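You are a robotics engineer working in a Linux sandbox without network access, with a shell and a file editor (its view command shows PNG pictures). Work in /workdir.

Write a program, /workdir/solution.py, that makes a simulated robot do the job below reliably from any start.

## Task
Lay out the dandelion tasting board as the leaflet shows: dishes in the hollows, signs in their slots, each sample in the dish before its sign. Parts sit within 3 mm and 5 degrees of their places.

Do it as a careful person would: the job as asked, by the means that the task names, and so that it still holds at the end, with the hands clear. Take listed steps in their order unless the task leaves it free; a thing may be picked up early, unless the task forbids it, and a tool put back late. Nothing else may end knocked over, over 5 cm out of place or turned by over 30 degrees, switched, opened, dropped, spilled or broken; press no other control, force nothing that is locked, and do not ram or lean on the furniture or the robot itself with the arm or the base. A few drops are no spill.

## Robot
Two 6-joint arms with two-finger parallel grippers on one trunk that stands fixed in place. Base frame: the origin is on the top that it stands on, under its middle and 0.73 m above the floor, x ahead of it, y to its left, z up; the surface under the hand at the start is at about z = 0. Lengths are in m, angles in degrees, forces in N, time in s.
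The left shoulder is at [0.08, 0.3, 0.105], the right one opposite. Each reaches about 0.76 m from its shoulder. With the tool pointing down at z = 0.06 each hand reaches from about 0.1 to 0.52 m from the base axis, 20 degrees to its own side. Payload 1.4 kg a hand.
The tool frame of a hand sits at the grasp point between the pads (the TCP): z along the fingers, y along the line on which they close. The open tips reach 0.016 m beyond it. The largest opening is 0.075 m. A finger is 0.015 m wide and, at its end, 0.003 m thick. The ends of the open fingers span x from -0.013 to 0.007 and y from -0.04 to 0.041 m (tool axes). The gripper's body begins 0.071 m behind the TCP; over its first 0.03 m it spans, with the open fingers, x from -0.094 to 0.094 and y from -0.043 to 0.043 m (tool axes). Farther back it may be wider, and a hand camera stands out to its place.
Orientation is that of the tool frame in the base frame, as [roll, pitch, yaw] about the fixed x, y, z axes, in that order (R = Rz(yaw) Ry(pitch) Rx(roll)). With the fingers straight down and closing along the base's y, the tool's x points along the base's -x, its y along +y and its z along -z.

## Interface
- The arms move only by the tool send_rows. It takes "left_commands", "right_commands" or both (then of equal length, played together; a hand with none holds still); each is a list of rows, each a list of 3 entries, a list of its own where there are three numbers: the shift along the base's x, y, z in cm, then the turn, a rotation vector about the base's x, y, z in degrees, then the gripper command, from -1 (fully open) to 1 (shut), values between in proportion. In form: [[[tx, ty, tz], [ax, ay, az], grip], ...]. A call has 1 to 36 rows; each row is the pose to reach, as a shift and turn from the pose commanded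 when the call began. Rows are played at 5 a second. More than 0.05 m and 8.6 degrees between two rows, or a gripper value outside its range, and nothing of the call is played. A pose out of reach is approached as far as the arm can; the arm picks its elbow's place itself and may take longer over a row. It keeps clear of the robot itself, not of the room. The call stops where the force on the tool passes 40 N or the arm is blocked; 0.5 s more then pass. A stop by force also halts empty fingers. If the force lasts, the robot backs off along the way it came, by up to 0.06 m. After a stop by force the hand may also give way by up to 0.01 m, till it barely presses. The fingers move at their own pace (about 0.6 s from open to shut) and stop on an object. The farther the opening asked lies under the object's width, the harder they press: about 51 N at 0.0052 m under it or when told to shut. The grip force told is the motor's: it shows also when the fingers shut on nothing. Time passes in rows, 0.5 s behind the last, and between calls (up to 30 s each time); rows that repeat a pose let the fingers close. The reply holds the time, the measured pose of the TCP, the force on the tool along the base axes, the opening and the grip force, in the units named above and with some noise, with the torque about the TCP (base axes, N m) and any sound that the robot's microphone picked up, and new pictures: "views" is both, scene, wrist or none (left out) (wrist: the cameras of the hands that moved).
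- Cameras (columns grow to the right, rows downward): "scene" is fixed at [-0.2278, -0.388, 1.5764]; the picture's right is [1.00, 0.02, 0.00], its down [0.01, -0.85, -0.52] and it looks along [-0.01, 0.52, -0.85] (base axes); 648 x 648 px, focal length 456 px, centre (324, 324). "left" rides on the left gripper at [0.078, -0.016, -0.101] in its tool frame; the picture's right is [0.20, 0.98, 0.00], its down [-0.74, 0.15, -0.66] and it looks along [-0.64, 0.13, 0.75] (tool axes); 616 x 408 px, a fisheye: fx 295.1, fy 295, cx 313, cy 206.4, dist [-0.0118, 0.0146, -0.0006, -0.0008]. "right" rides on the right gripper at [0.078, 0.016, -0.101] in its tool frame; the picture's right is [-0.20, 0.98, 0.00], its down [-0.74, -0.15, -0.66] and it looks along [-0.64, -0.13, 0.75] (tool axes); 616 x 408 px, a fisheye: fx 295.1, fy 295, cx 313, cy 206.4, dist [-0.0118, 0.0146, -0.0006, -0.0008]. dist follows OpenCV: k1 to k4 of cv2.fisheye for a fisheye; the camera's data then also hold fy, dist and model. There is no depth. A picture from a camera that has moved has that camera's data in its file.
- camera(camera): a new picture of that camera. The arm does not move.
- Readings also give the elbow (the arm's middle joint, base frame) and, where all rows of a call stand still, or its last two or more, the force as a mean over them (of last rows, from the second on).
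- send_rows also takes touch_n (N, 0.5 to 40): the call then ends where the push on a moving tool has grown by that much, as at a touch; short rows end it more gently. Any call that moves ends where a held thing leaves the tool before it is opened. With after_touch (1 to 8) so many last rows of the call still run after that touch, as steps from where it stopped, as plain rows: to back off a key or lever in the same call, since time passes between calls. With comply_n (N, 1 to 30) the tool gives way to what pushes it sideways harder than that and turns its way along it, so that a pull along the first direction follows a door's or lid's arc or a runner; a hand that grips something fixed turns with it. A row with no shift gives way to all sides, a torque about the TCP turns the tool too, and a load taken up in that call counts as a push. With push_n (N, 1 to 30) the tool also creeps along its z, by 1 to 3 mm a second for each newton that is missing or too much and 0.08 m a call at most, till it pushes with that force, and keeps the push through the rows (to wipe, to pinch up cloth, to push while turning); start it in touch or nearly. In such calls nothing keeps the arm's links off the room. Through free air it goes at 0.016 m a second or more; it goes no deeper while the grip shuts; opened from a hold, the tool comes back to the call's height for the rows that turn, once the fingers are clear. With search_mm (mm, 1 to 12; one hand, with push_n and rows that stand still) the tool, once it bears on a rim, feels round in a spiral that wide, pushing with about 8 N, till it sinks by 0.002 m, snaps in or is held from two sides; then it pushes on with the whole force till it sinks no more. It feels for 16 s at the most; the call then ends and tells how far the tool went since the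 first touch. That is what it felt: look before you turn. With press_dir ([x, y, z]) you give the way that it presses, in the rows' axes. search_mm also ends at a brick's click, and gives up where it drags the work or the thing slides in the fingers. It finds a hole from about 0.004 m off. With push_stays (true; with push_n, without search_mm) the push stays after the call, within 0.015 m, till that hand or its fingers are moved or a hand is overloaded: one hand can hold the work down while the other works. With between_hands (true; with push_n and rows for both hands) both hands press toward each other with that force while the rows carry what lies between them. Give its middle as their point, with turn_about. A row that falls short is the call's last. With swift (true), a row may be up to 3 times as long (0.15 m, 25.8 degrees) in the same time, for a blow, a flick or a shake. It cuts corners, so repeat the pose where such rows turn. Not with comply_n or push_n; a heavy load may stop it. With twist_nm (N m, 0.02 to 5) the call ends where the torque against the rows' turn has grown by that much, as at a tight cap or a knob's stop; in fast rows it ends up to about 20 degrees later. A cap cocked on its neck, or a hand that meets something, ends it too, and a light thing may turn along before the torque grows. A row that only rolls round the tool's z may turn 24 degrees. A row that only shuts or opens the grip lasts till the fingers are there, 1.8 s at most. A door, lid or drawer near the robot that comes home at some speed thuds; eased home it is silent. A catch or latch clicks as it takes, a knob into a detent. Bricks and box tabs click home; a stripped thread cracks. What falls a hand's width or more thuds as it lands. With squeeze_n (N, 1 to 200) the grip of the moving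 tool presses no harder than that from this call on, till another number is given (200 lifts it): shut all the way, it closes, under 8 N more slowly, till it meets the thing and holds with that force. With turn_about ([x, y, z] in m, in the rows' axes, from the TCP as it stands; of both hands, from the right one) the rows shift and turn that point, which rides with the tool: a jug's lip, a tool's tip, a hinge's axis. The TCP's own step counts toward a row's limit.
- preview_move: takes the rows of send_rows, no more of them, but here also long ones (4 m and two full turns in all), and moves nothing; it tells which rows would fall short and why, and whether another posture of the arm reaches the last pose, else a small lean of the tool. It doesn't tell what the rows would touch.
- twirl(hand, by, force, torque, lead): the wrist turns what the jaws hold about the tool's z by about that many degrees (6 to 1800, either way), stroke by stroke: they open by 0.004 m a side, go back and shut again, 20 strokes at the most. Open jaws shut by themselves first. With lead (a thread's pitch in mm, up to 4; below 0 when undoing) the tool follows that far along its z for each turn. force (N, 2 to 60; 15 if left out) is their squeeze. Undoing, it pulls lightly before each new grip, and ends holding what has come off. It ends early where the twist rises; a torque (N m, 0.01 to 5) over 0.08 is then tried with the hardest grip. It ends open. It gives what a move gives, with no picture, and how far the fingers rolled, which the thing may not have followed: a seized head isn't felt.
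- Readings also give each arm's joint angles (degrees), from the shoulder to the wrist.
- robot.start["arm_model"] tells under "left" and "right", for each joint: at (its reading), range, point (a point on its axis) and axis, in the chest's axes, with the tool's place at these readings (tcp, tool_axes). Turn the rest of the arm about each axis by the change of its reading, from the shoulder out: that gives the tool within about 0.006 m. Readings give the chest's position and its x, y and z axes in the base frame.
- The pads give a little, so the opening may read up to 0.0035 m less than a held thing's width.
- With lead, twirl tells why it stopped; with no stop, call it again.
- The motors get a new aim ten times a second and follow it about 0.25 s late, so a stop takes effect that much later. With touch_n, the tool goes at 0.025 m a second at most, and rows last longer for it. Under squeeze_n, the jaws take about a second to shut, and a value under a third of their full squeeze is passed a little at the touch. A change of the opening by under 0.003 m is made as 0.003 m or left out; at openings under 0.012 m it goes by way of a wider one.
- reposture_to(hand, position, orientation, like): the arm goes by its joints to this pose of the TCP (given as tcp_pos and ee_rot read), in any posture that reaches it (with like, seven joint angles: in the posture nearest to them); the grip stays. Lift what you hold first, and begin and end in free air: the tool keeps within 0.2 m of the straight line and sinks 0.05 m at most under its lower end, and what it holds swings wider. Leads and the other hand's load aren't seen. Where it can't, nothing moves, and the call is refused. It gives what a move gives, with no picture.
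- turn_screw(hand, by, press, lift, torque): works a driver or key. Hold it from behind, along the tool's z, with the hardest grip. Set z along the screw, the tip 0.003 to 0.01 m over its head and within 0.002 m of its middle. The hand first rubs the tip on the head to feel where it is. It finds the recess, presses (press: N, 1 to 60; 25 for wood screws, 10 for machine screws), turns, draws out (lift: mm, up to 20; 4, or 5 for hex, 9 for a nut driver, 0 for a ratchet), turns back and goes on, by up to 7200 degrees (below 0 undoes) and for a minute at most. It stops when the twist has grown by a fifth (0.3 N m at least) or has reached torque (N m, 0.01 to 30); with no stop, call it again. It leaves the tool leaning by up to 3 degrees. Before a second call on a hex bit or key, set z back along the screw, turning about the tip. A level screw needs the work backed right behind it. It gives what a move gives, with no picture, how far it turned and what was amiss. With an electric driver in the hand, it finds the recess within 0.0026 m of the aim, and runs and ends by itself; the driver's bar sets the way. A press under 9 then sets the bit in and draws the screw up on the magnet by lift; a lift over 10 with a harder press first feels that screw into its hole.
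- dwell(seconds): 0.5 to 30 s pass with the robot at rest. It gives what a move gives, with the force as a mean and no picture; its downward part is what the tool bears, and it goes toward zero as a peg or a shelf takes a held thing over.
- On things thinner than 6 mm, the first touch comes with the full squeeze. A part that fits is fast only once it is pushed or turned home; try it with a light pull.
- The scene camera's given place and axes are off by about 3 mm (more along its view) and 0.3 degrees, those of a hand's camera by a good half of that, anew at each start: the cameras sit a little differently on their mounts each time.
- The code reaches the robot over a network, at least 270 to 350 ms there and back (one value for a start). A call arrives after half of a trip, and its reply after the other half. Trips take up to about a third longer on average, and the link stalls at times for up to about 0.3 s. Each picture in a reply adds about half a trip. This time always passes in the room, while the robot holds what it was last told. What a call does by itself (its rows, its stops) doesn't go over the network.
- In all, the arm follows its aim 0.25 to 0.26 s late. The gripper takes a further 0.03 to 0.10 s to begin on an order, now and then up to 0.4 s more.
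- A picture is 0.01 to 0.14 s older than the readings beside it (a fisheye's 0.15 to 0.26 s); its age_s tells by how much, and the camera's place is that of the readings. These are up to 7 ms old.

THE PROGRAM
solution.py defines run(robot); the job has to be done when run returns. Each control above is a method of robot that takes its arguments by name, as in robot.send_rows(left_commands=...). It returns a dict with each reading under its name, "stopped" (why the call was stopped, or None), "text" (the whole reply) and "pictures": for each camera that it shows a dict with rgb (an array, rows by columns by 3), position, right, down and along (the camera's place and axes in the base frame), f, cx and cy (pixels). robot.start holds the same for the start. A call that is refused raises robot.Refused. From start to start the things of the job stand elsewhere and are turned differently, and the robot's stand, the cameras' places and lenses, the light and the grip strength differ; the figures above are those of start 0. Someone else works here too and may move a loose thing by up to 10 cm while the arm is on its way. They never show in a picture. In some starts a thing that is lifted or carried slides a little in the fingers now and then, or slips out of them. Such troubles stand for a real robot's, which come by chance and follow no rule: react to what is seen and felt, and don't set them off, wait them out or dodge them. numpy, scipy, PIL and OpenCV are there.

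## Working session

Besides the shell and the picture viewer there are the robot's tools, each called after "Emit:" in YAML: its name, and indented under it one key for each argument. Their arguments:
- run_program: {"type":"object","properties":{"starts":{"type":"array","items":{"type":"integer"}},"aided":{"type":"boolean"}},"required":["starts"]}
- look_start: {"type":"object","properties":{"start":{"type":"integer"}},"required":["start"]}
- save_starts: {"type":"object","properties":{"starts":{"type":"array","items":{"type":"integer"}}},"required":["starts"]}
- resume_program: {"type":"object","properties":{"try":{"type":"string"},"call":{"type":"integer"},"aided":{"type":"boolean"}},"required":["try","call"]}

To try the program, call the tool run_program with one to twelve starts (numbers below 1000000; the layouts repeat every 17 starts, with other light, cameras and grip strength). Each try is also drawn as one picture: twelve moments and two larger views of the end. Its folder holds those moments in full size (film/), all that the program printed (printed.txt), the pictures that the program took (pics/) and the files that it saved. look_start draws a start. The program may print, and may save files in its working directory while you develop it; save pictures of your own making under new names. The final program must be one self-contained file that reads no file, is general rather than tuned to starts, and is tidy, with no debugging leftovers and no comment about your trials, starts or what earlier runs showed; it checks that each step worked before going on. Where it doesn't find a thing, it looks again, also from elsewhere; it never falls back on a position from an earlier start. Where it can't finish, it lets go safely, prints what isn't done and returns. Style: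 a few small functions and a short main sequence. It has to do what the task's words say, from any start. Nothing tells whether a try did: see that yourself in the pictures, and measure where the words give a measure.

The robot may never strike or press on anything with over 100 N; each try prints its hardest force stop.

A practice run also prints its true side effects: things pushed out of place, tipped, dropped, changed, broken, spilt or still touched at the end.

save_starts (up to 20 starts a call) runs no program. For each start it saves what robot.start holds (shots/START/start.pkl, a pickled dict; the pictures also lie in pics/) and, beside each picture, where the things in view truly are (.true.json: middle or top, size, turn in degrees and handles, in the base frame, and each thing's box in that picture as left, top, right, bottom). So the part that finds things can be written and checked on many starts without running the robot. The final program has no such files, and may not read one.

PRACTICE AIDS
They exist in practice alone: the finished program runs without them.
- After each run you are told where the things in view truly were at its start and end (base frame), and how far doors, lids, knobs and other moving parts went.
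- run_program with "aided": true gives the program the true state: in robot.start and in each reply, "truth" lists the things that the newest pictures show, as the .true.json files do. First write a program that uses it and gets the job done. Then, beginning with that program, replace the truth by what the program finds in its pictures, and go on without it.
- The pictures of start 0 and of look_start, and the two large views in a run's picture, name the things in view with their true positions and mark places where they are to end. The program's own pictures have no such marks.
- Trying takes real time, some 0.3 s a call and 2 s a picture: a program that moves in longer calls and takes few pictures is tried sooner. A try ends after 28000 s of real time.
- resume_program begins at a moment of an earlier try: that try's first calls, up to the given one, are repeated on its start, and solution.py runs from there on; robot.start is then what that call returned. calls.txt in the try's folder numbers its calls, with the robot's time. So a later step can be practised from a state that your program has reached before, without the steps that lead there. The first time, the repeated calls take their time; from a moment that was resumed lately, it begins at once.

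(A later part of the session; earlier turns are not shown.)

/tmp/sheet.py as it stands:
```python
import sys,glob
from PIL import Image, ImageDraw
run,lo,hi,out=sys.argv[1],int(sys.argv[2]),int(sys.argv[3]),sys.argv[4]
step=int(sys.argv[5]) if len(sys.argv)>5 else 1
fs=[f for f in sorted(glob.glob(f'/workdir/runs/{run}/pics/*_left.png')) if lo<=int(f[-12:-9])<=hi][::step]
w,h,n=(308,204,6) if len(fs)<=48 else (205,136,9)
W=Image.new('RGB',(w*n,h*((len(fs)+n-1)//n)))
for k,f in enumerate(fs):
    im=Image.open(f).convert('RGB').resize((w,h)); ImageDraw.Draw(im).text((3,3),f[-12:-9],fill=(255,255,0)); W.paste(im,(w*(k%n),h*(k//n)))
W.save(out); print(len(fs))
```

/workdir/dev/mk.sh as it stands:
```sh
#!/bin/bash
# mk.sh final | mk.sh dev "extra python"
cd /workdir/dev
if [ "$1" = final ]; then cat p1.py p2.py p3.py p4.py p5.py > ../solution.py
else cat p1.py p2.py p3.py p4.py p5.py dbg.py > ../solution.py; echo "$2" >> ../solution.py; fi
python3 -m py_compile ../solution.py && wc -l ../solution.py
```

View /workdir/dev/m2.png

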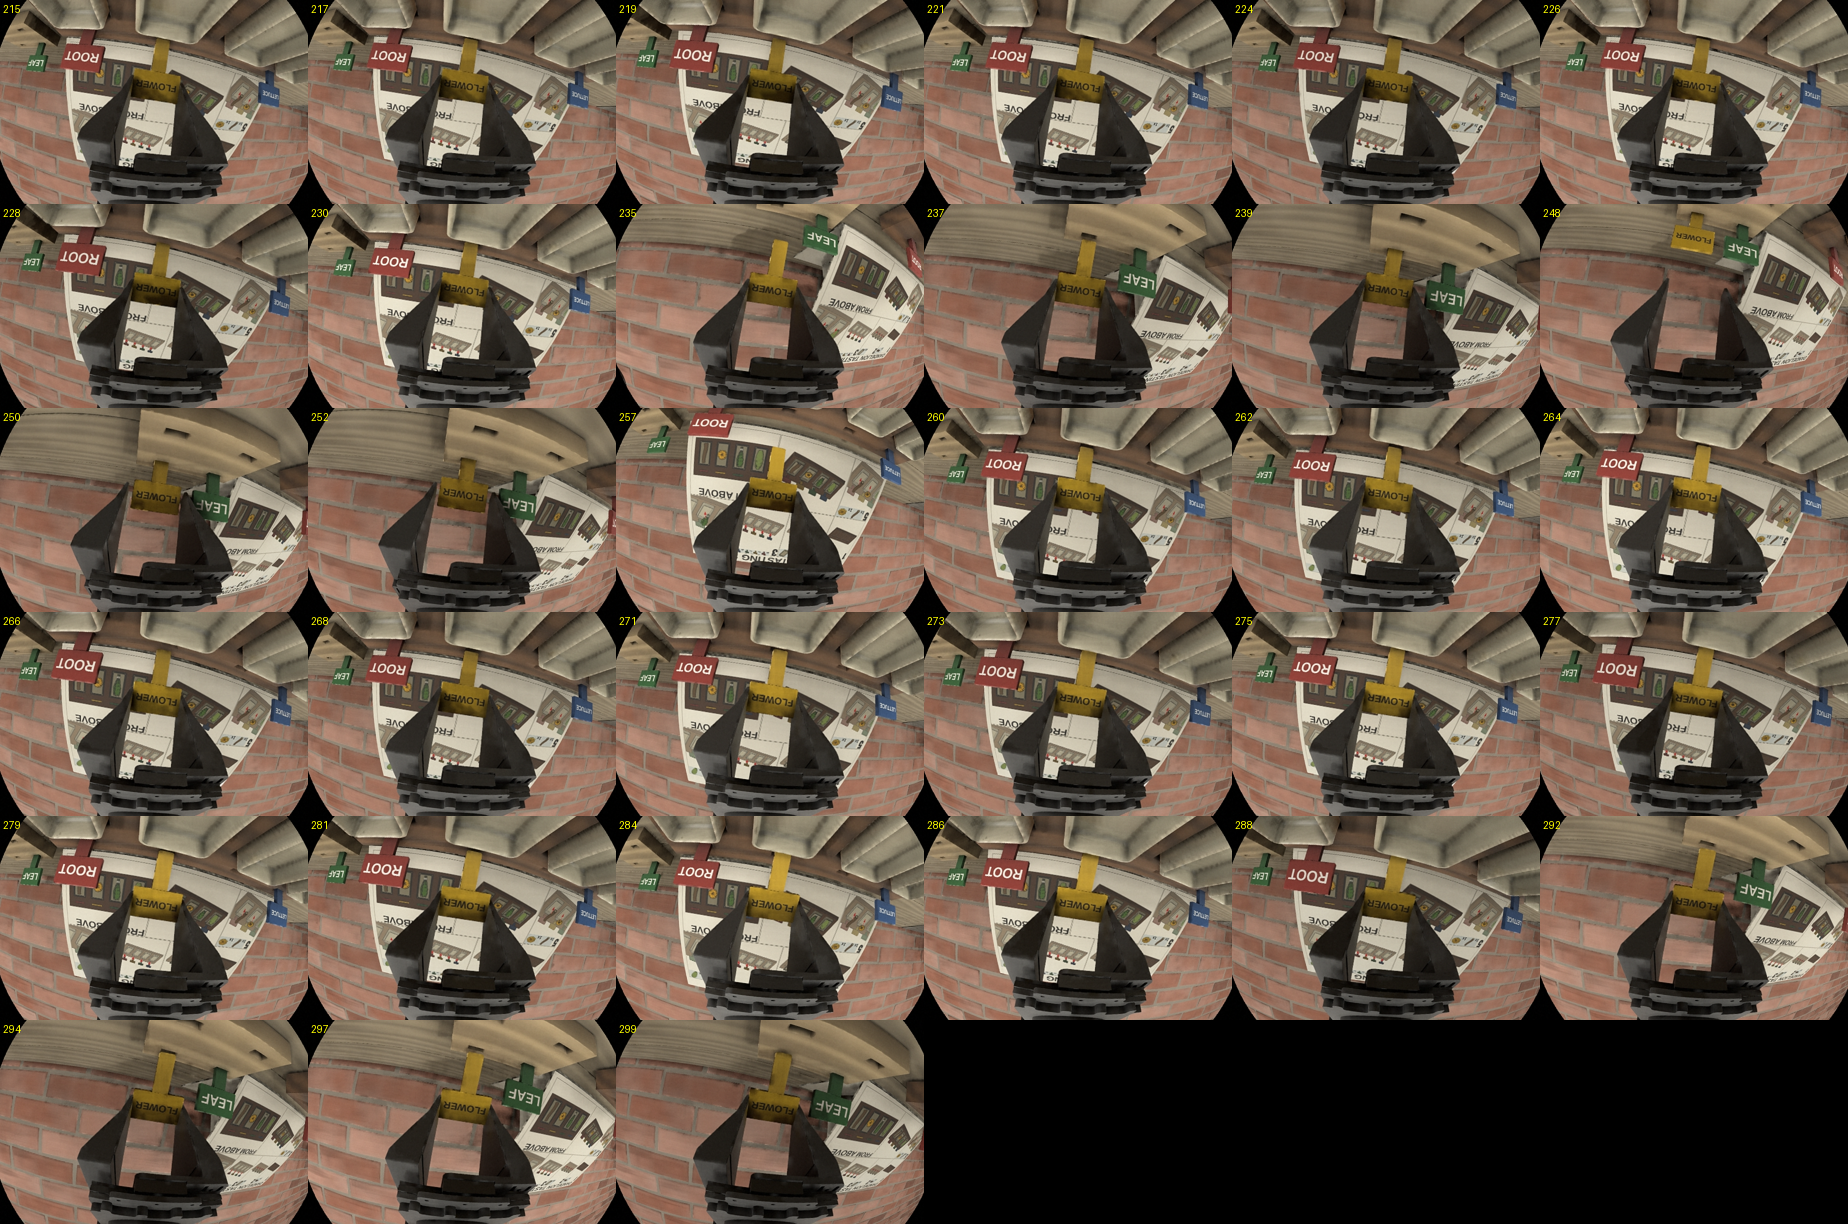

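```bash
cd /workdir/dev; python3 /tmp/sheet.py 028_start216 312 385 /workdir/dev/m2.png 1; sed -n 330,385p ../runs/028_start216/calls.txt | cut -c1-110 | head -8
```

```text
45
330 1196.9 s send_rows
331 1201.1 s send_rows
332 1203.1 s send_rows
333 1204.3 s send_rows
334 1211.3 s send_rows
335 1215.9 s send_rows
336 1220.1 s send_rows
337 1224.3 s send_rows
```

View /workdir/dev/m2.png

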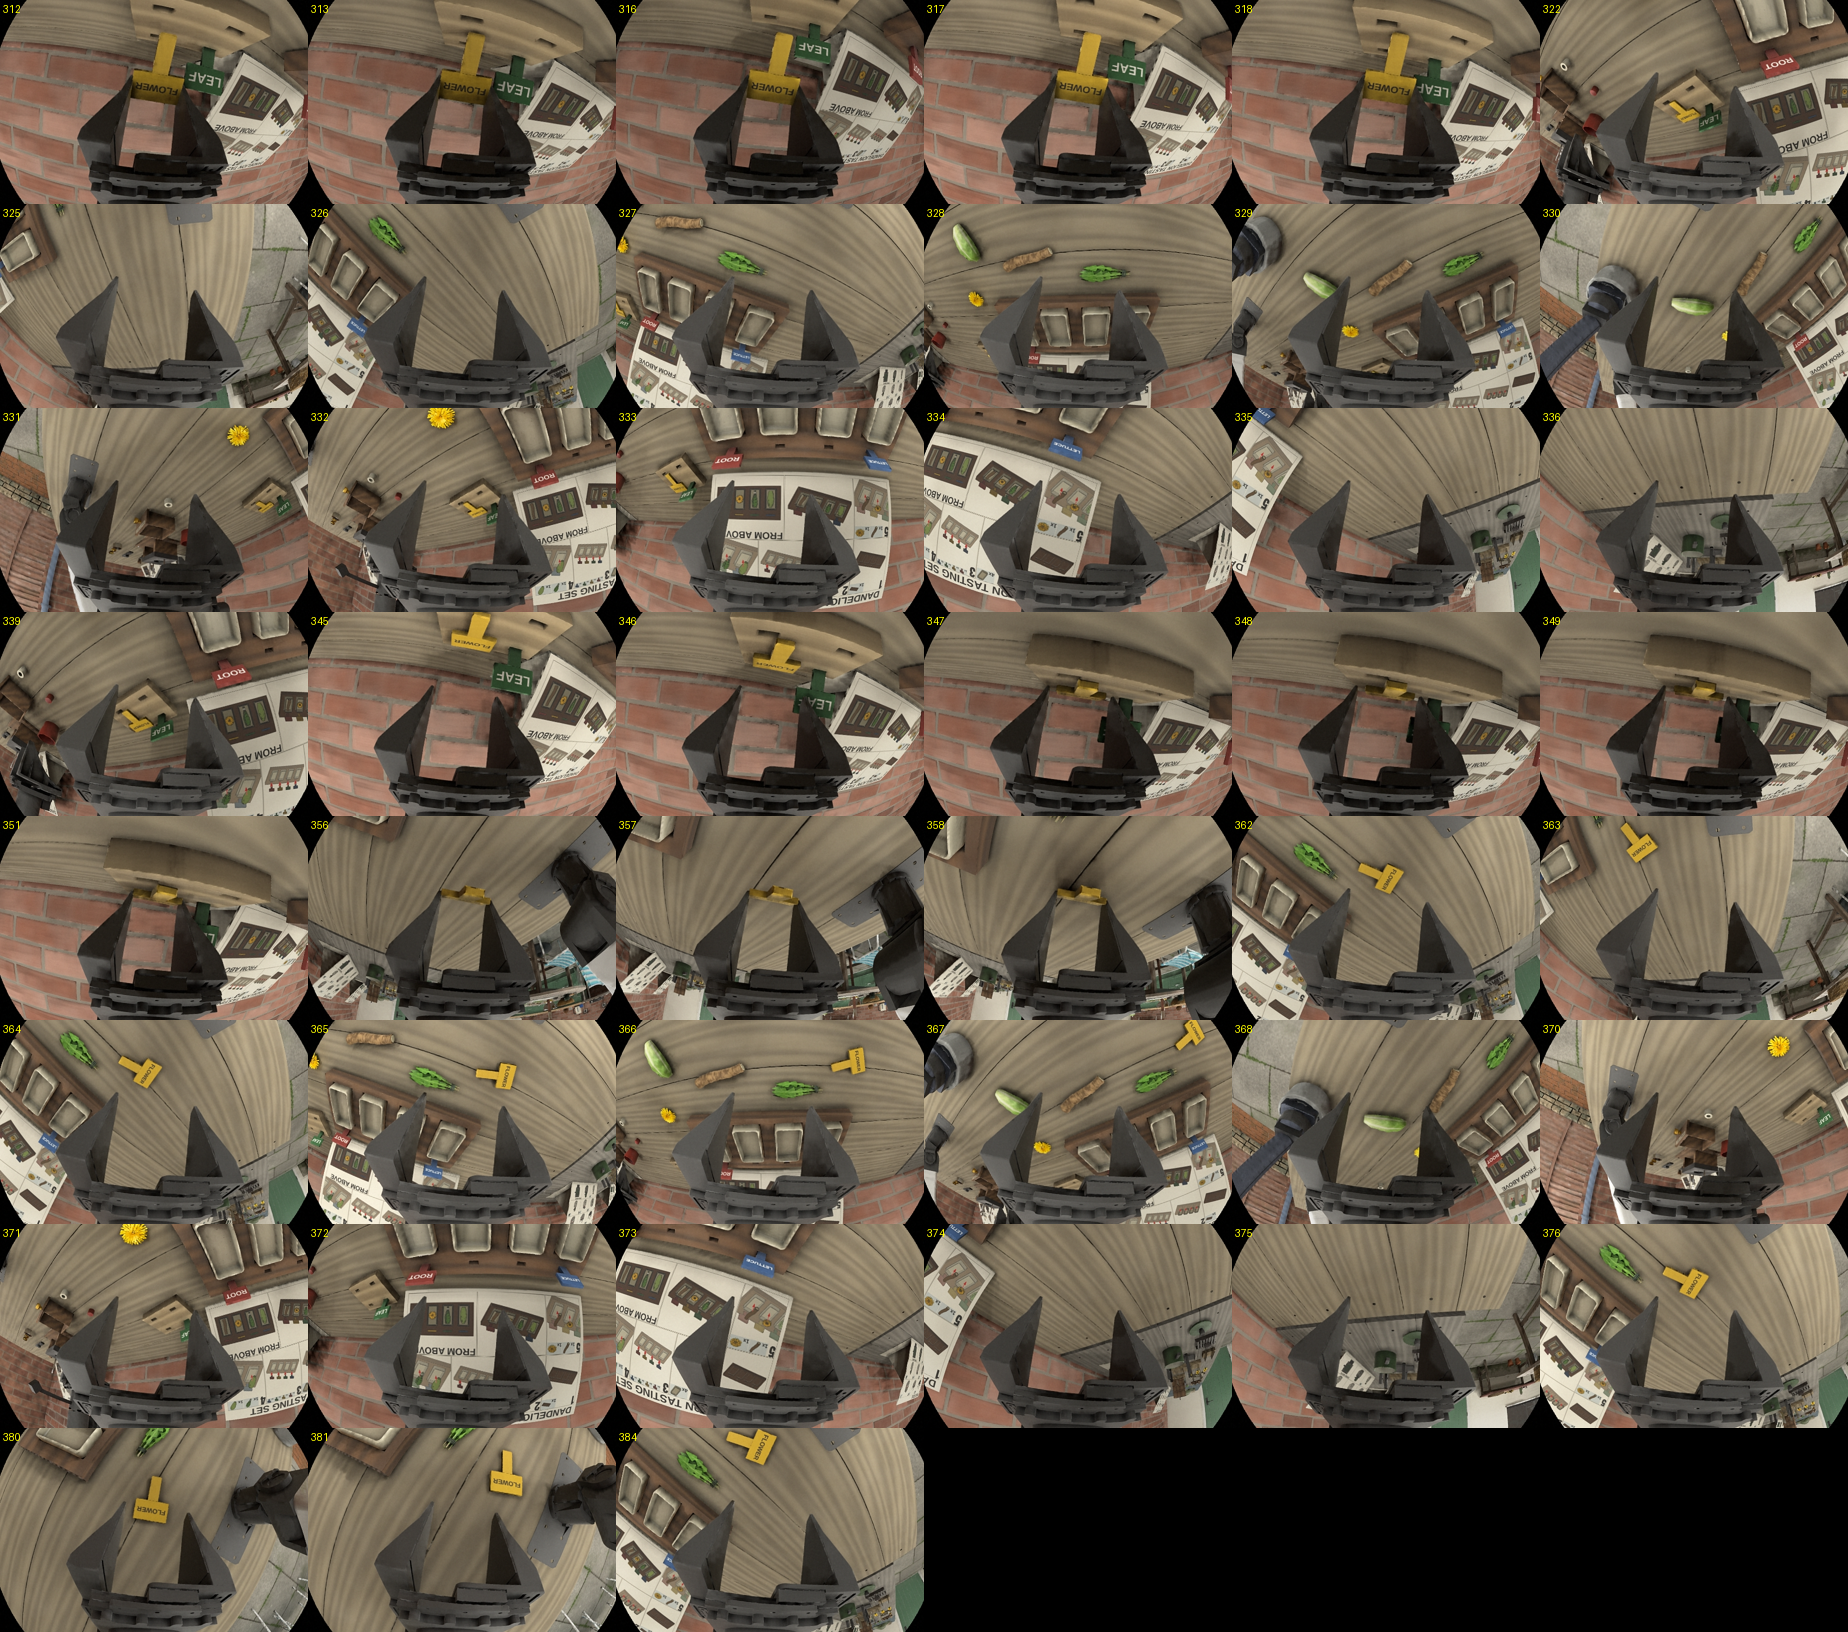

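```bash
cd /workdir/dev; ./mk.sh dev "ONLY=lambda b,p: p not in b.samples; DROP=('sign',)"
```

```text
1538 ../solution.py
```

Emit:
run_program:
  starts: [284,246,240,222,224,225]
  aided: true

```text
start 284: the program ran to its end; ended at 927 s after 256 calls; force stops 0; side effects: none; picture: runs/032_start284/film.png
truly, at the start (base frame, m): tasting board middle [0.385, 0.225, 0.013], turned -91.0 degrees; tasting dish middle [0.188, 0.427, 0.011], turned -53.0 degrees; lettuce sign middle [0.493, -0.112, 0.038], turned -70.0 degrees; lettuce heart middle [0.157, 0.04, 0.014], turned 19.0 degrees; tasting dish middle [0.302, 0.527, 0.011], turned -83.0 degrees; leaf sign middle [0.525, -0.036, 0.038], turned -70.0 degrees; dandelion leaf sprig middle [0.254, 0.285, 0.01], turned -94.0 degrees; tasting dish middle [0.415, 0.443, 0.011], turned -90.0 degrees; flower sign middle [0.545, -0.092, 0.038], turned -70.0 degrees; dandelion bloom middle [0.284, -0.001, 0.009], turned -57.0 degrees; tasting dish middle [0.449, 0.521, 0.011], turned -97.0 degrees; root sign middle [0.472, -0.055, 0.038], turned -70.0 degrees; root stick middle [0.214, 0.155, 0.01], turned 103.0 degrees; mill hopper middle [0.452, -0.355, 0.023], turned -90.0 degrees; spindle cap middle [0.377, -0.235, 0.009], turned -90.0 degrees; grounds drawer middle [0.298, -0.346, 0.024], turned -86.0 degrees
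truly, at the end (base frame, m): tasting board middle [0.385, 0.225, 0.013], turned -91.0 degrees; tasting dish middle [0.364, 0.105, 0.031], turned -91.0 degrees; lettuce sign middle [0.45, 0.343, 0.042], turned -91.0 degrees; lettuce heart middle [0.157, 0.04, 0.014], turned 19.0 degrees; tasting dish middle [0.366, 0.186, 0.031], turned -91.0 degrees; leaf sign middle [0.449, 0.263, 0.042], turned -93.0 degrees; dandelion leaf sprig middle [0.254, 0.285, 0.01], turned -94.0 degrees; tasting dish middle [0.368, 0.266, 0.031], turned -91.0 degrees; flower sign middle [0.446, 0.183, 0.042], turned -92.0 degrees; dandelion bloom middle [0.284, -0.001, 0.009], turned -57.0 degrees; tasting dish middle [0.37, 0.345, 0.031], turned -91.0 degrees; root sign middle [0.41, -0.011, 0.003], turned 3.0 degrees; root stick middle [0.214, 0.155, 0.01], turned 103.0 degrees; mill hopper middle [0.452, -0.355, 0.023], turned -90.0 degrees; spindle cap middle [0.377, -0.235, 0.009], turned -90.0 degrees; grounds drawer middle [0.298, -0.346, 0.024], turned -86.0 degrees
['root sign']
[123] Trying again: INJECTED drop of root sign
[147] Trying again: the root sign is no longer where it was
[165] Trying again: no grasp takes the root sign to its place
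[167] Trying again: no grasp takes the root sign to its place
[169] Trying again: no grasp takes the root sign to its place
[171] Trying again: no grasp takes the root sign to its place
[173] Trying again: no grasp takes the root sign to its place
[243] Trying again: no grasp takes the root sign to its place
[245] Trying again: no grasp takes the root sign to its place
[247] Trying again: no grasp takes the root sign to its place
[249] Trying again: no grasp takes the root sign to its place
[255] Not in its place: root sign
dis(-0.9,-0.3,z20,0d,t0) dis(-0.3,0.7,z20,0d,t0) dis(0.3,0.7,z20,0d,t0) dis(0.9,-0.3,z20,0d,t0) rooS-- bloS(0.1,-0.9,z10,-1d,t0) sprS(1.7,-0.9,z10,-2d,t0) letS(1.3,-0.9,z10,0d,t0) blo-- let-- roo-- spr--
calls 255 pics 157 cpu 60

start 246: the program ran to its end; ended at 975 s after 272 calls; force stops 0; side effects: none; picture: runs/032_start246/film.png
truly, at the start (base frame, m): tasting board middle [0.344, 0.172, 0.013], turned -92.0 degrees; tasting dish middle [0.248, 0.399, 0.011], turned -86.0 degrees; lettuce sign middle [0.438, -0.113, 0.038], turned -95.0 degrees; lettuce heart middle [0.146, -0.123, 0.014], turned -42.0 degrees; tasting dish middle [0.195, 0.507, 0.011], turned -105.0 degrees; leaf sign middle [0.499, -0.058, 0.038], turned -95.0 degrees; dandelion leaf sprig middle [0.143, 0.216, 0.01], turned -88.0 degrees; tasting dish middle [0.37, 0.399, 0.011], turned -93.0 degrees; flower sign middle [0.494, -0.118, 0.038], turned -95.0 degrees; dandelion bloom middle [0.291, -0.069, 0.009], turned -93.0 degrees; tasting dish middle [0.349, 0.51, 0.011], turned -82.0 degrees; root sign middle [0.443, -0.054, 0.038], turned -95.0 degrees; root stick middle [0.2, 0.059, 0.01], turned 86.0 degrees; spindle cap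 middle [0.327, -0.285, 0.009], turned -90.0 degrees; mill hopper middle [0.402, -0.405, 0.023], turned -90.0 degrees; tasting leaflet middle [0.564, 0.215, 0.133], turned -86.0 degrees
truly, at the end (base frame, m): tasting board middle [0.344, 0.172, 0.013], turned -92.0 degrees; tasting dish middle [0.321, 0.052, 0.031], turned -93.0 degrees; lettuce sign middle [0.411, 0.289, 0.042], turned -93.0 degrees; lettuce heart middle [0.146, -0.123, 0.014], turned -42.0 degrees; tasting dish middle [0.33, 0.293, 0.031], turned -92.0 degrees; leaf sign middle [0.407, 0.209, 0.042], turned -93.0 degrees; dandelion leaf sprig middle [0.143, 0.216, 0.01], turned -88.0 degrees; tasting dish middle [0.327, 0.212, 0.031], turned -93.0 degrees; flower sign middle [0.404, 0.129, 0.042], turned -93.0 degrees; dandelion bloom middle [0.291, -0.069, 0.009], turned -93.0 degrees; tasting dish middle [0.323, 0.132, 0.031], turned -92.0 degrees; root sign middle [0.4, 0.049, 0.042], turned -93.0 degrees; root stick middle [0.2, 0.059, 0.01], turned 86.0 degrees; spindle cap middle [0.327, -0.285, 0.009], turned -90.0 degrees; mill hopper middle [0.402, -0.405, 0.023], turned -90.0 degrees; spacer collar middle [0.237, -0.285, 0.008], turned -90.0 degrees
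['bloom sign']
[165] Trying again: INJECTED drop of bloom sign
[271] The board is laid out.
dis(-0.8,-0.7,z20,-1d,t0) dis(-1.6,-0.7,z20,0d,t0) dis(-0.4,-0.6,z20,-1d,t0) dis(-0.2,0.4,z20,0d,t0) rooS(-1.3,-1.0,z10,-1d,t0) bloS(-0.1,-0.9,z10,-1d,t0) sprS(0.1,-0.8,z10,-1d,t0) letS(1.3,-0.7,z10,-1d,t0) let-- blo-- roo-- spr--
calls 271 pics 165 cpu 59

start 240: the program ran to its end; ended at 839 s after 240 calls; force stops 0; side effects: none; picture: runs/032_start240/film.png
truly, at the start (base frame, m): tasting board middle [0.418, 0.208, 0.013], turned -91.0 degrees; tasting dish middle [0.191, 0.443, 0.011], turned -115.0 degrees; lettuce sign middle [0.439, -0.09, 0.038], turned -100.0 degrees; lettuce heart middle [0.168, 0.025, 0.014], turned 33.0 degrees; tasting dish middle [0.29, 0.556, 0.011], turned -80.0 degrees; leaf sign middle [0.505, -0.04, 0.038], turned -100.0 degrees; dandelion leaf sprig middle [0.266, 0.282, 0.01], turned -107.0 degrees; tasting dish middle [0.404, 0.436, 0.011], turned -97.0 degrees; flower sign middle [0.494, -0.099, 0.038], turned -100.0 degrees; dandelion bloom middle [0.274, 0.066, 0.009], turned -85.0 degrees; tasting dish middle [0.439, 0.551, 0.011], turned -124.0 degrees; root sign middle [0.45, -0.031, 0.038], turned -100.0 degrees; root stick middle [0.209, 0.155, 0.01], turned 69.0 degrees; mill hopper middle [0.452, -0.355, 0.023], turned -90.0 degrees; spindle cap middle [0.377, -0.235, 0.009], turned -90.0 degrees; grounds drawer middle [0.298, -0.346, 0.024], turned -86.0 degrees
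truly, at the end (base frame, m): tasting board middle [0.418, 0.208, 0.013], turned -91.0 degrees; tasting dish middle [0.397, 0.088, 0.031], turned -91.0 degrees; lettuce sign middle [0.483, 0.326, 0.042], turned -91.0 degrees; lettuce heart middle [0.168, 0.025, 0.014], turned 33.0 degrees; tasting dish middle [0.398, 0.169, 0.031], turned -91.0 degrees; leaf sign middle [0.481, 0.246, 0.042], turned -91.0 degrees; dandelion leaf sprig middle [0.266, 0.282, 0.01], turned -107.0 degrees; tasting dish middle [0.4, 0.249, 0.031], turned -91.0 degrees; flower sign middle [0.479, 0.166, 0.042], turned -91.0 degrees; dandelion bloom middle [0.274, 0.066, 0.009], turned -85.0 degrees; tasting dish middle [0.401, 0.329, 0.031], turned 89.0 degrees; root sign middle [0.477, 0.086, 0.042], turned -91.0 degrees; root stick middle [0.209, 0.155, 0.01], turned 69.0 degrees; mill hopper middle [0.452, -0.355, 0.023], turned -90.0 degrees; spindle cap middle [0.377, -0.235, 0.009], turned -90.0 degrees; grounds drawer middle [0.298, -0.346, 0.024], turned -86.0 degrees
['bloom sign']
[167] Trying again: INJECTED drop of bloom sign
[239] The board is laid out.
dis(-0.9,-0.3,z20,0d,t0) dis(-1.3,0.7,z20,0d,t0) dis(-0.7,0.7,z20,0d,t0) dis(-1.1,0.7,z20,0d,t0) rooS(-0.5,-1.0,z10,0d,t0) bloS(0.1,-0.9,z10,0d,t0) sprS(0.7,-0.9,z10,0d,t0) letS(1.3,-0.9,z10,0d,t0) let-- blo-- roo-- spr--
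calls 239 pics 148 cpu 52

start 222: the program ran to its end; ended at 947 s after 279 calls; force stops 0; side effects: none; picture: runs/032_start222/film.png
truly, at the start (base frame, m): tasting board middle [0.428, 0.309, 0.013], turned -86.0 degrees; tasting dish middle [0.284, 0.55, 0.011], turned -91.0 degrees; lettuce sign middle [0.419, 0.025, 0.038], turned -99.0 degrees; lettuce heart middle [0.334, 0.024, 0.014], turned -19.0 degrees; tasting dish middle [0.253, 0.646, 0.011], turned -94.0 degrees; leaf sign middle [0.484, 0.076, 0.038], turned -99.0 degrees; dandelion leaf sprig middle [0.263, 0.37, 0.01], turned -108.0 degrees; tasting dish middle [0.409, 0.545, 0.011], turned -71.0 degrees; flower sign middle [0.475, 0.017, 0.038], turned -99.0 degrees; dandelion bloom middle [0.24, 0.121, 0.009], turned -116.0 degrees; tasting dish middle [0.551, 0.603, 0.011], turned -85.0 degrees; root sign middle [0.428, 0.085, 0.038], turned -99.0 degrees; root stick middle [0.281, 0.207, 0.01], turned 95.0 degrees; mill hopper middle [0.452, -0.255, 0.023], turned -90.0 degrees; grounds drawer middle [0.298, -0.246, 0.024], turned -86.0 degrees; spindle cap middle [0.377, -0.135, 0.009], turned -90.0 degrees
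truly, at the end (base frame, m): tasting board middle [0.428, 0.309, 0.013], turned -86.0 degrees; tasting dish middle [0.417, 0.188, 0.031], turned -86.0 degrees; lettuce sign middle [0.482, 0.433, 0.042], turned -87.0 degrees; lettuce heart middle [0.334, 0.024, 0.014], turned -19.0 degrees; tasting dish middle [0.407, 0.348, 0.031], turned -86.0 degrees; leaf sign middle [0.487, 0.352, 0.042], turned -87.0 degrees; dandelion leaf sprig middle [0.263, 0.37, 0.01], turned -108.0 degrees; tasting dish middle [0.411, 0.268, 0.031], turned -86.0 degrees; flower sign middle [0.492, 0.273, 0.042], turned -85.0 degrees; dandelion bloom middle [0.24, 0.121, 0.009], turned -116.0 degrees; tasting dish middle [0.403, 0.427, 0.031], turned -87.0 degrees; root sign middle [0.497, 0.193, 0.042], turned -86.0 degrees; root stick middle [0.281, 0.207, 0.01], turned 95.0 degrees; mill hopper middle [0.452, -0.255, 0.023], turned -90.0 degrees; grounds drawer middle [0.298, -0.246, 0.024], turned -86.0 degrees; spindle cap middle [0.377, -0.135, 0.009], turned -90.0 degrees
['lettuce sign']
[154] Trying again: INJECTED drop of lettuce sign
[178] Trying again: the fingers do not get down beside the lettuce sign
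[187] Trying again: the fingers do not get down beside the lettuce sign
[197] Trying again: the fingers do not get down beside the lettuce sign
[278] The board is laid out.
dis(-1.4,0.1,z20,0d,t0) dis(-1.8,0.3,z20,0d,t0) dis(-0.2,0.4,z20,0d,t0) dis(1.3,-0.5,z20,-1d,t0) rooS(-0.9,-0.5,z10,0d,t0) bloS(-0.3,-0.4,z10,1d,t0) sprS(0.3,-1.2,z10,-1d,t0) letS(0.9,-0.1,z10,-1d,t0) let-- blo-- roo-- spr--
calls 278 pics 164 cpu 55

start 224: the program ran to its end; ended at 1114 s after 309 calls; force stops 0; side effects: none; picture: runs/032_start224/film.png
truly, at the start (base frame, m): tasting board middle [0.362, 0.366, 0.013], turned -94.0 degrees; tasting dish middle [0.232, 0.602, 0.011], turned -96.0 degrees; lettuce sign middle [0.383, 0.054, 0.038], turned -74.0 degrees; lettuce heart middle [0.261, 0.032, 0.014], turned -35.0 degrees; tasting dish middle [0.17, 0.705, 0.011], turned -58.0 degrees; leaf sign middle [0.42, 0.127, 0.038], turned -74.0 degrees; dandelion leaf sprig middle [0.177, 0.386, 0.01], turned -57.0 degrees; tasting dish middle [0.395, 0.599, 0.011], turned -90.0 degrees; flower sign middle [0.436, 0.069, 0.038], turned -74.0 degrees; tasting dish middle [0.432, 0.681, 0.011], turned -80.0 degrees; root sign middle [0.366, 0.111, 0.038], turned -74.0 degrees; root stick middle [0.201, 0.227, 0.01], turned 82.0 degrees; mill hopper middle [0.402, -0.205, 0.023], turned -90.0 degrees; tasting leaflet middle [0.578, 0.371, 0.133], turned -91.0 degrees; grounds drawer middle [0.248, -0.196, 0.024], turned -86.0 degrees; burr spindle middle [0.397, -0.505, 0.073], turned -90.0 degrees
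truly, at the end (base frame, m): tasting board middle [0.362, 0.366, 0.013], turned -94.0 degrees; tasting dish middle [0.335, 0.248, 0.031], turned -94.0 degrees; lettuce sign middle [0.433, 0.482, 0.042], turned -94.0 degrees; lettuce heart middle [0.261, 0.032, 0.014], turned -35.0 degrees; tasting dish middle [0.347, 0.407, 0.031], turned -94.0 degrees; leaf sign middle [0.427, 0.402, 0.042], turned -94.0 degrees; dandelion leaf sprig middle [0.177, 0.386, 0.01], turned -57.0 degrees; tasting dish middle [0.341, 0.327, 0.031], turned -94.0 degrees; flower sign middle [0.422, 0.321, 0.042], turned -94.0 degrees; tasting dish middle [0.354, 0.488, 0.031], turned -94.0 degrees; root sign middle [0.417, 0.242, 0.042], turned -95.0 degrees; root stick middle [0.201, 0.227, 0.01], turned 82.0 degrees; mill hopper middle [0.402, -0.205, 0.023], turned -90.0 degrees; grounds drawer middle [0.248, -0.196, 0.024], turned -86.0 degrees; burr spindle middle [0.397, -0.505, 0.073], turned -90.0 degrees; spindle holder middle [0.397, -0.505, 0.01], turned -90.0 degrees
['root sign']
[23] Trying again: the dish for the root is no longer where it was
[75] Trying again: stopped in row 3 (left hand): the held thing left the tool; the commanded pose is now the measured one
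[145] Trying again: INJECTED drop of root sign
[169] Trying again: the fingers do not get down beside the root sign
[180] Trying again: the root sign is no longer where it was
[308] The board is laid out.
dis(-0.7,0.4,z20,0d,t0) dis(-0.2,-0.4,z20,0d,t0) dis(0.2,-0.1,z20,0d,t0) dis(1.5,1.1,z20,0d,t0) rooS(1.9,0.1,z10,-1d,t3) bloS(1.4,-0.7,z10,0d,t0) sprS(0.7,0.4,z10,0d,t0) letS(1.1,0.7,z10,0d,t0) let-- blo-- roo-- spr--
calls 308 pics 185 cpu 73

start 225: the program ran to its end; ended at 823 s after 237 calls; force stops 0; side effects: none; picture: runs/032_start225/film.png
truly, at the start (base frame, m): tasting board middle [0.393, 0.372, 0.013], turned -94.0 degrees; tasting dish middle [0.204, 0.564, 0.011], turned -103.0 degrees; lettuce sign middle [0.38, 0.026, 0.038], turned -98.0 degrees; lettuce heart middle [0.216, 0.078, 0.014], turned -4.0 degrees; tasting dish middle [0.279, 0.685, 0.011], turned -123.0 degrees; leaf sign middle [0.444, 0.078, 0.038], turned -98.0 degrees; dandelion leaf sprig middle [0.236, 0.464, 0.01], turned -77.0 degrees; tasting dish middle [0.454, 0.599, 0.011], turned -99.0 degrees; flower sign middle [0.436, 0.019, 0.038], turned -98.0 degrees; dandelion bloom middle [0.231, 0.164, 0.009], turned -114.0 degrees; tasting dish middle [0.429, 0.719, 0.011], turned -92.0 degrees; root sign middle [0.388, 0.086, 0.038], turned -98.0 degrees; root stick middle [0.225, 0.308, 0.01], turned 113.0 degrees; mill hopper middle [0.452, -0.205, 0.023], turned -90.0 degrees; grounds drawer middle [0.298, -0.196, 0.024], turned -86.0 degrees; tasting leaflet middle [0.613, 0.335, 0.133], turned -86.0 degrees
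truly, at the end (base frame, m): tasting board middle [0.393, 0.372, 0.013], turned -94.0 degrees; tasting dish middle [0.367, 0.254, 0.031], turned -94.0 degrees; lettuce sign middle [0.462, 0.488, 0.042], turned -94.0 degrees; lettuce heart middle [0.216, 0.078, 0.014], turned -4.0 degrees; tasting dish middle [0.371, 0.333, 0.031], turned 86.0 degrees; leaf sign middle [0.458, 0.408, 0.042], turned -94.0 degrees; dandelion leaf sprig middle [0.236, 0.464, 0.01], turned -77.0 degrees; tasting dish middle [0.378, 0.413, 0.031], turned -93.0 degrees; flower sign middle [0.453, 0.328, 0.042], turned -93.0 degrees; dandelion bloom middle [0.231, 0.164, 0.009], turned -114.0 degrees; tasting dish middle [0.383, 0.494, 0.031], turned -94.0 degrees; root sign middle [0.448, 0.249, 0.042], turned -94.0 degrees; root stick middle [0.225, 0.308, 0.01], turned 113.0 degrees; mill hopper middle [0.452, -0.205, 0.023], turned -90.0 degrees; grounds drawer middle [0.298, -0.196, 0.024], turned -86.0 degrees; burr spindle middle [0.447, -0.505, 0.073], turned -90.0 degrees
['lettuce sign']
[148] Trying again: INJECTED drop of lettuce sign
[236] The board is laid out.
dis(0.3,0.5,z20,0d,t0) dis(-1.2,-0.4,z20,0d,t0) dis(0.2,-0.1,z20,1d,t0) dis(-0.5,1.0,z20,0d,t0) rooS(1.8,1.1,z10,0d,t0) bloS(1.3,0.3,z10,1d,t0) sprS(0.7,0.4,z10,0d,t0) letS(-0.9,0.5,z10,0d,t0) let-- blo-- roo-- spr--
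calls 236 pics 138 cpu 52
```

```bash
cd /workdir/dev; cat mk.sh; mkdir -p old29; cp p[1-5].py old29/; ./mk.sh final; wc -l ../solution.py; awk 'length>120' ../solution.py | wc -l; md5sum ../solution.py; cat r28.txt | head -3; cat chk.py
```

```text
#!/bin/bash
# mk.sh final | mk.sh dev "extra python"
cd /workdir/dev
if [ "$1" = final ]; then cat p1.py p2.py p3.py p4.py p5.py > ../solution.py
else cat p1.py p2.py p3.py p4.py p5.py dbg.py > ../solution.py; echo "$2" >> ../solution.py; fi
python3 -m py_compile ../solution.py && wc -l ../solution.py
1451 ../solution.py
1451 ../solution.py
0
bc5faab1e7452db6534ac25e592ea4f4  ../solution.py
211|389 331 -89|371 211 -89 370 291 -89 369 370 -89 370 452 -89|452 212 -89 452 292 -89 449 372 -89 449 452 -90|372 211 1 370 292 -110 370 371 1 370 451 0
212|344 172 -92|320 52 -92 330 293 -93 323 133 -92 327 213 -92|400 49 -92 404 129 -92 407 209 -93 410 289 -94|320 52 -2 323 134 -123 327 213 -1 331 293 -3
213|414 307 -94|386 189 -94 392 268 86 398 348 -94 406 429 -94|466 182 -94 472 262 -95 477 342 -95 483 422 -94|386 188 -4 392 267 17 398 349 -3 404 428 -5
import sys,numpy as np
# line: start | board x y yaw | 4 dishes | signs root bloom sprig lettuce | samples root bloom sprig lettuce   (mm, degrees)
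R=[-120,-40,40,120]
for l in open(sys.argv[1]):
    s,b,d,g,m=l.split('|'); f=lambda t:np.array(t.split(),float).reshape(-1,3); b=f(b)[0]; a=np.radians(b[2]+90); M=np.array([[np.cos(a),np.sin(a)],[-np.sin(a),np.cos(a)]])
    def off(P,x,base,per):
        q=(P[:,:2]-b[:2])@M.T; 
        if per==180: o=np.argsort(q[:,1]); q=q[o]; P=P[o]
        return np.linalg.norm(q-np.c_[[x]*4,R],axis=1),np.abs((P[:,2]-b[2]-base+per/2)%per-per/2)
    D,G,S=off(f(d),-18,0,180),off(f(g),61.6,0,360),off(f(m),-18,90,360); S[1][1]=0
    print(s,*(f"{n} {v[0].round(1)} mm, turn<= {v[1].max():.0f};" for n,v in (('dish',D),('sign',G),('sample',S))),'OK' if max(v[0].max() for v in (D,G,S))<=3 and max(v[1].max() for v in (D,G,S))<=5 else 'CHECK')
```

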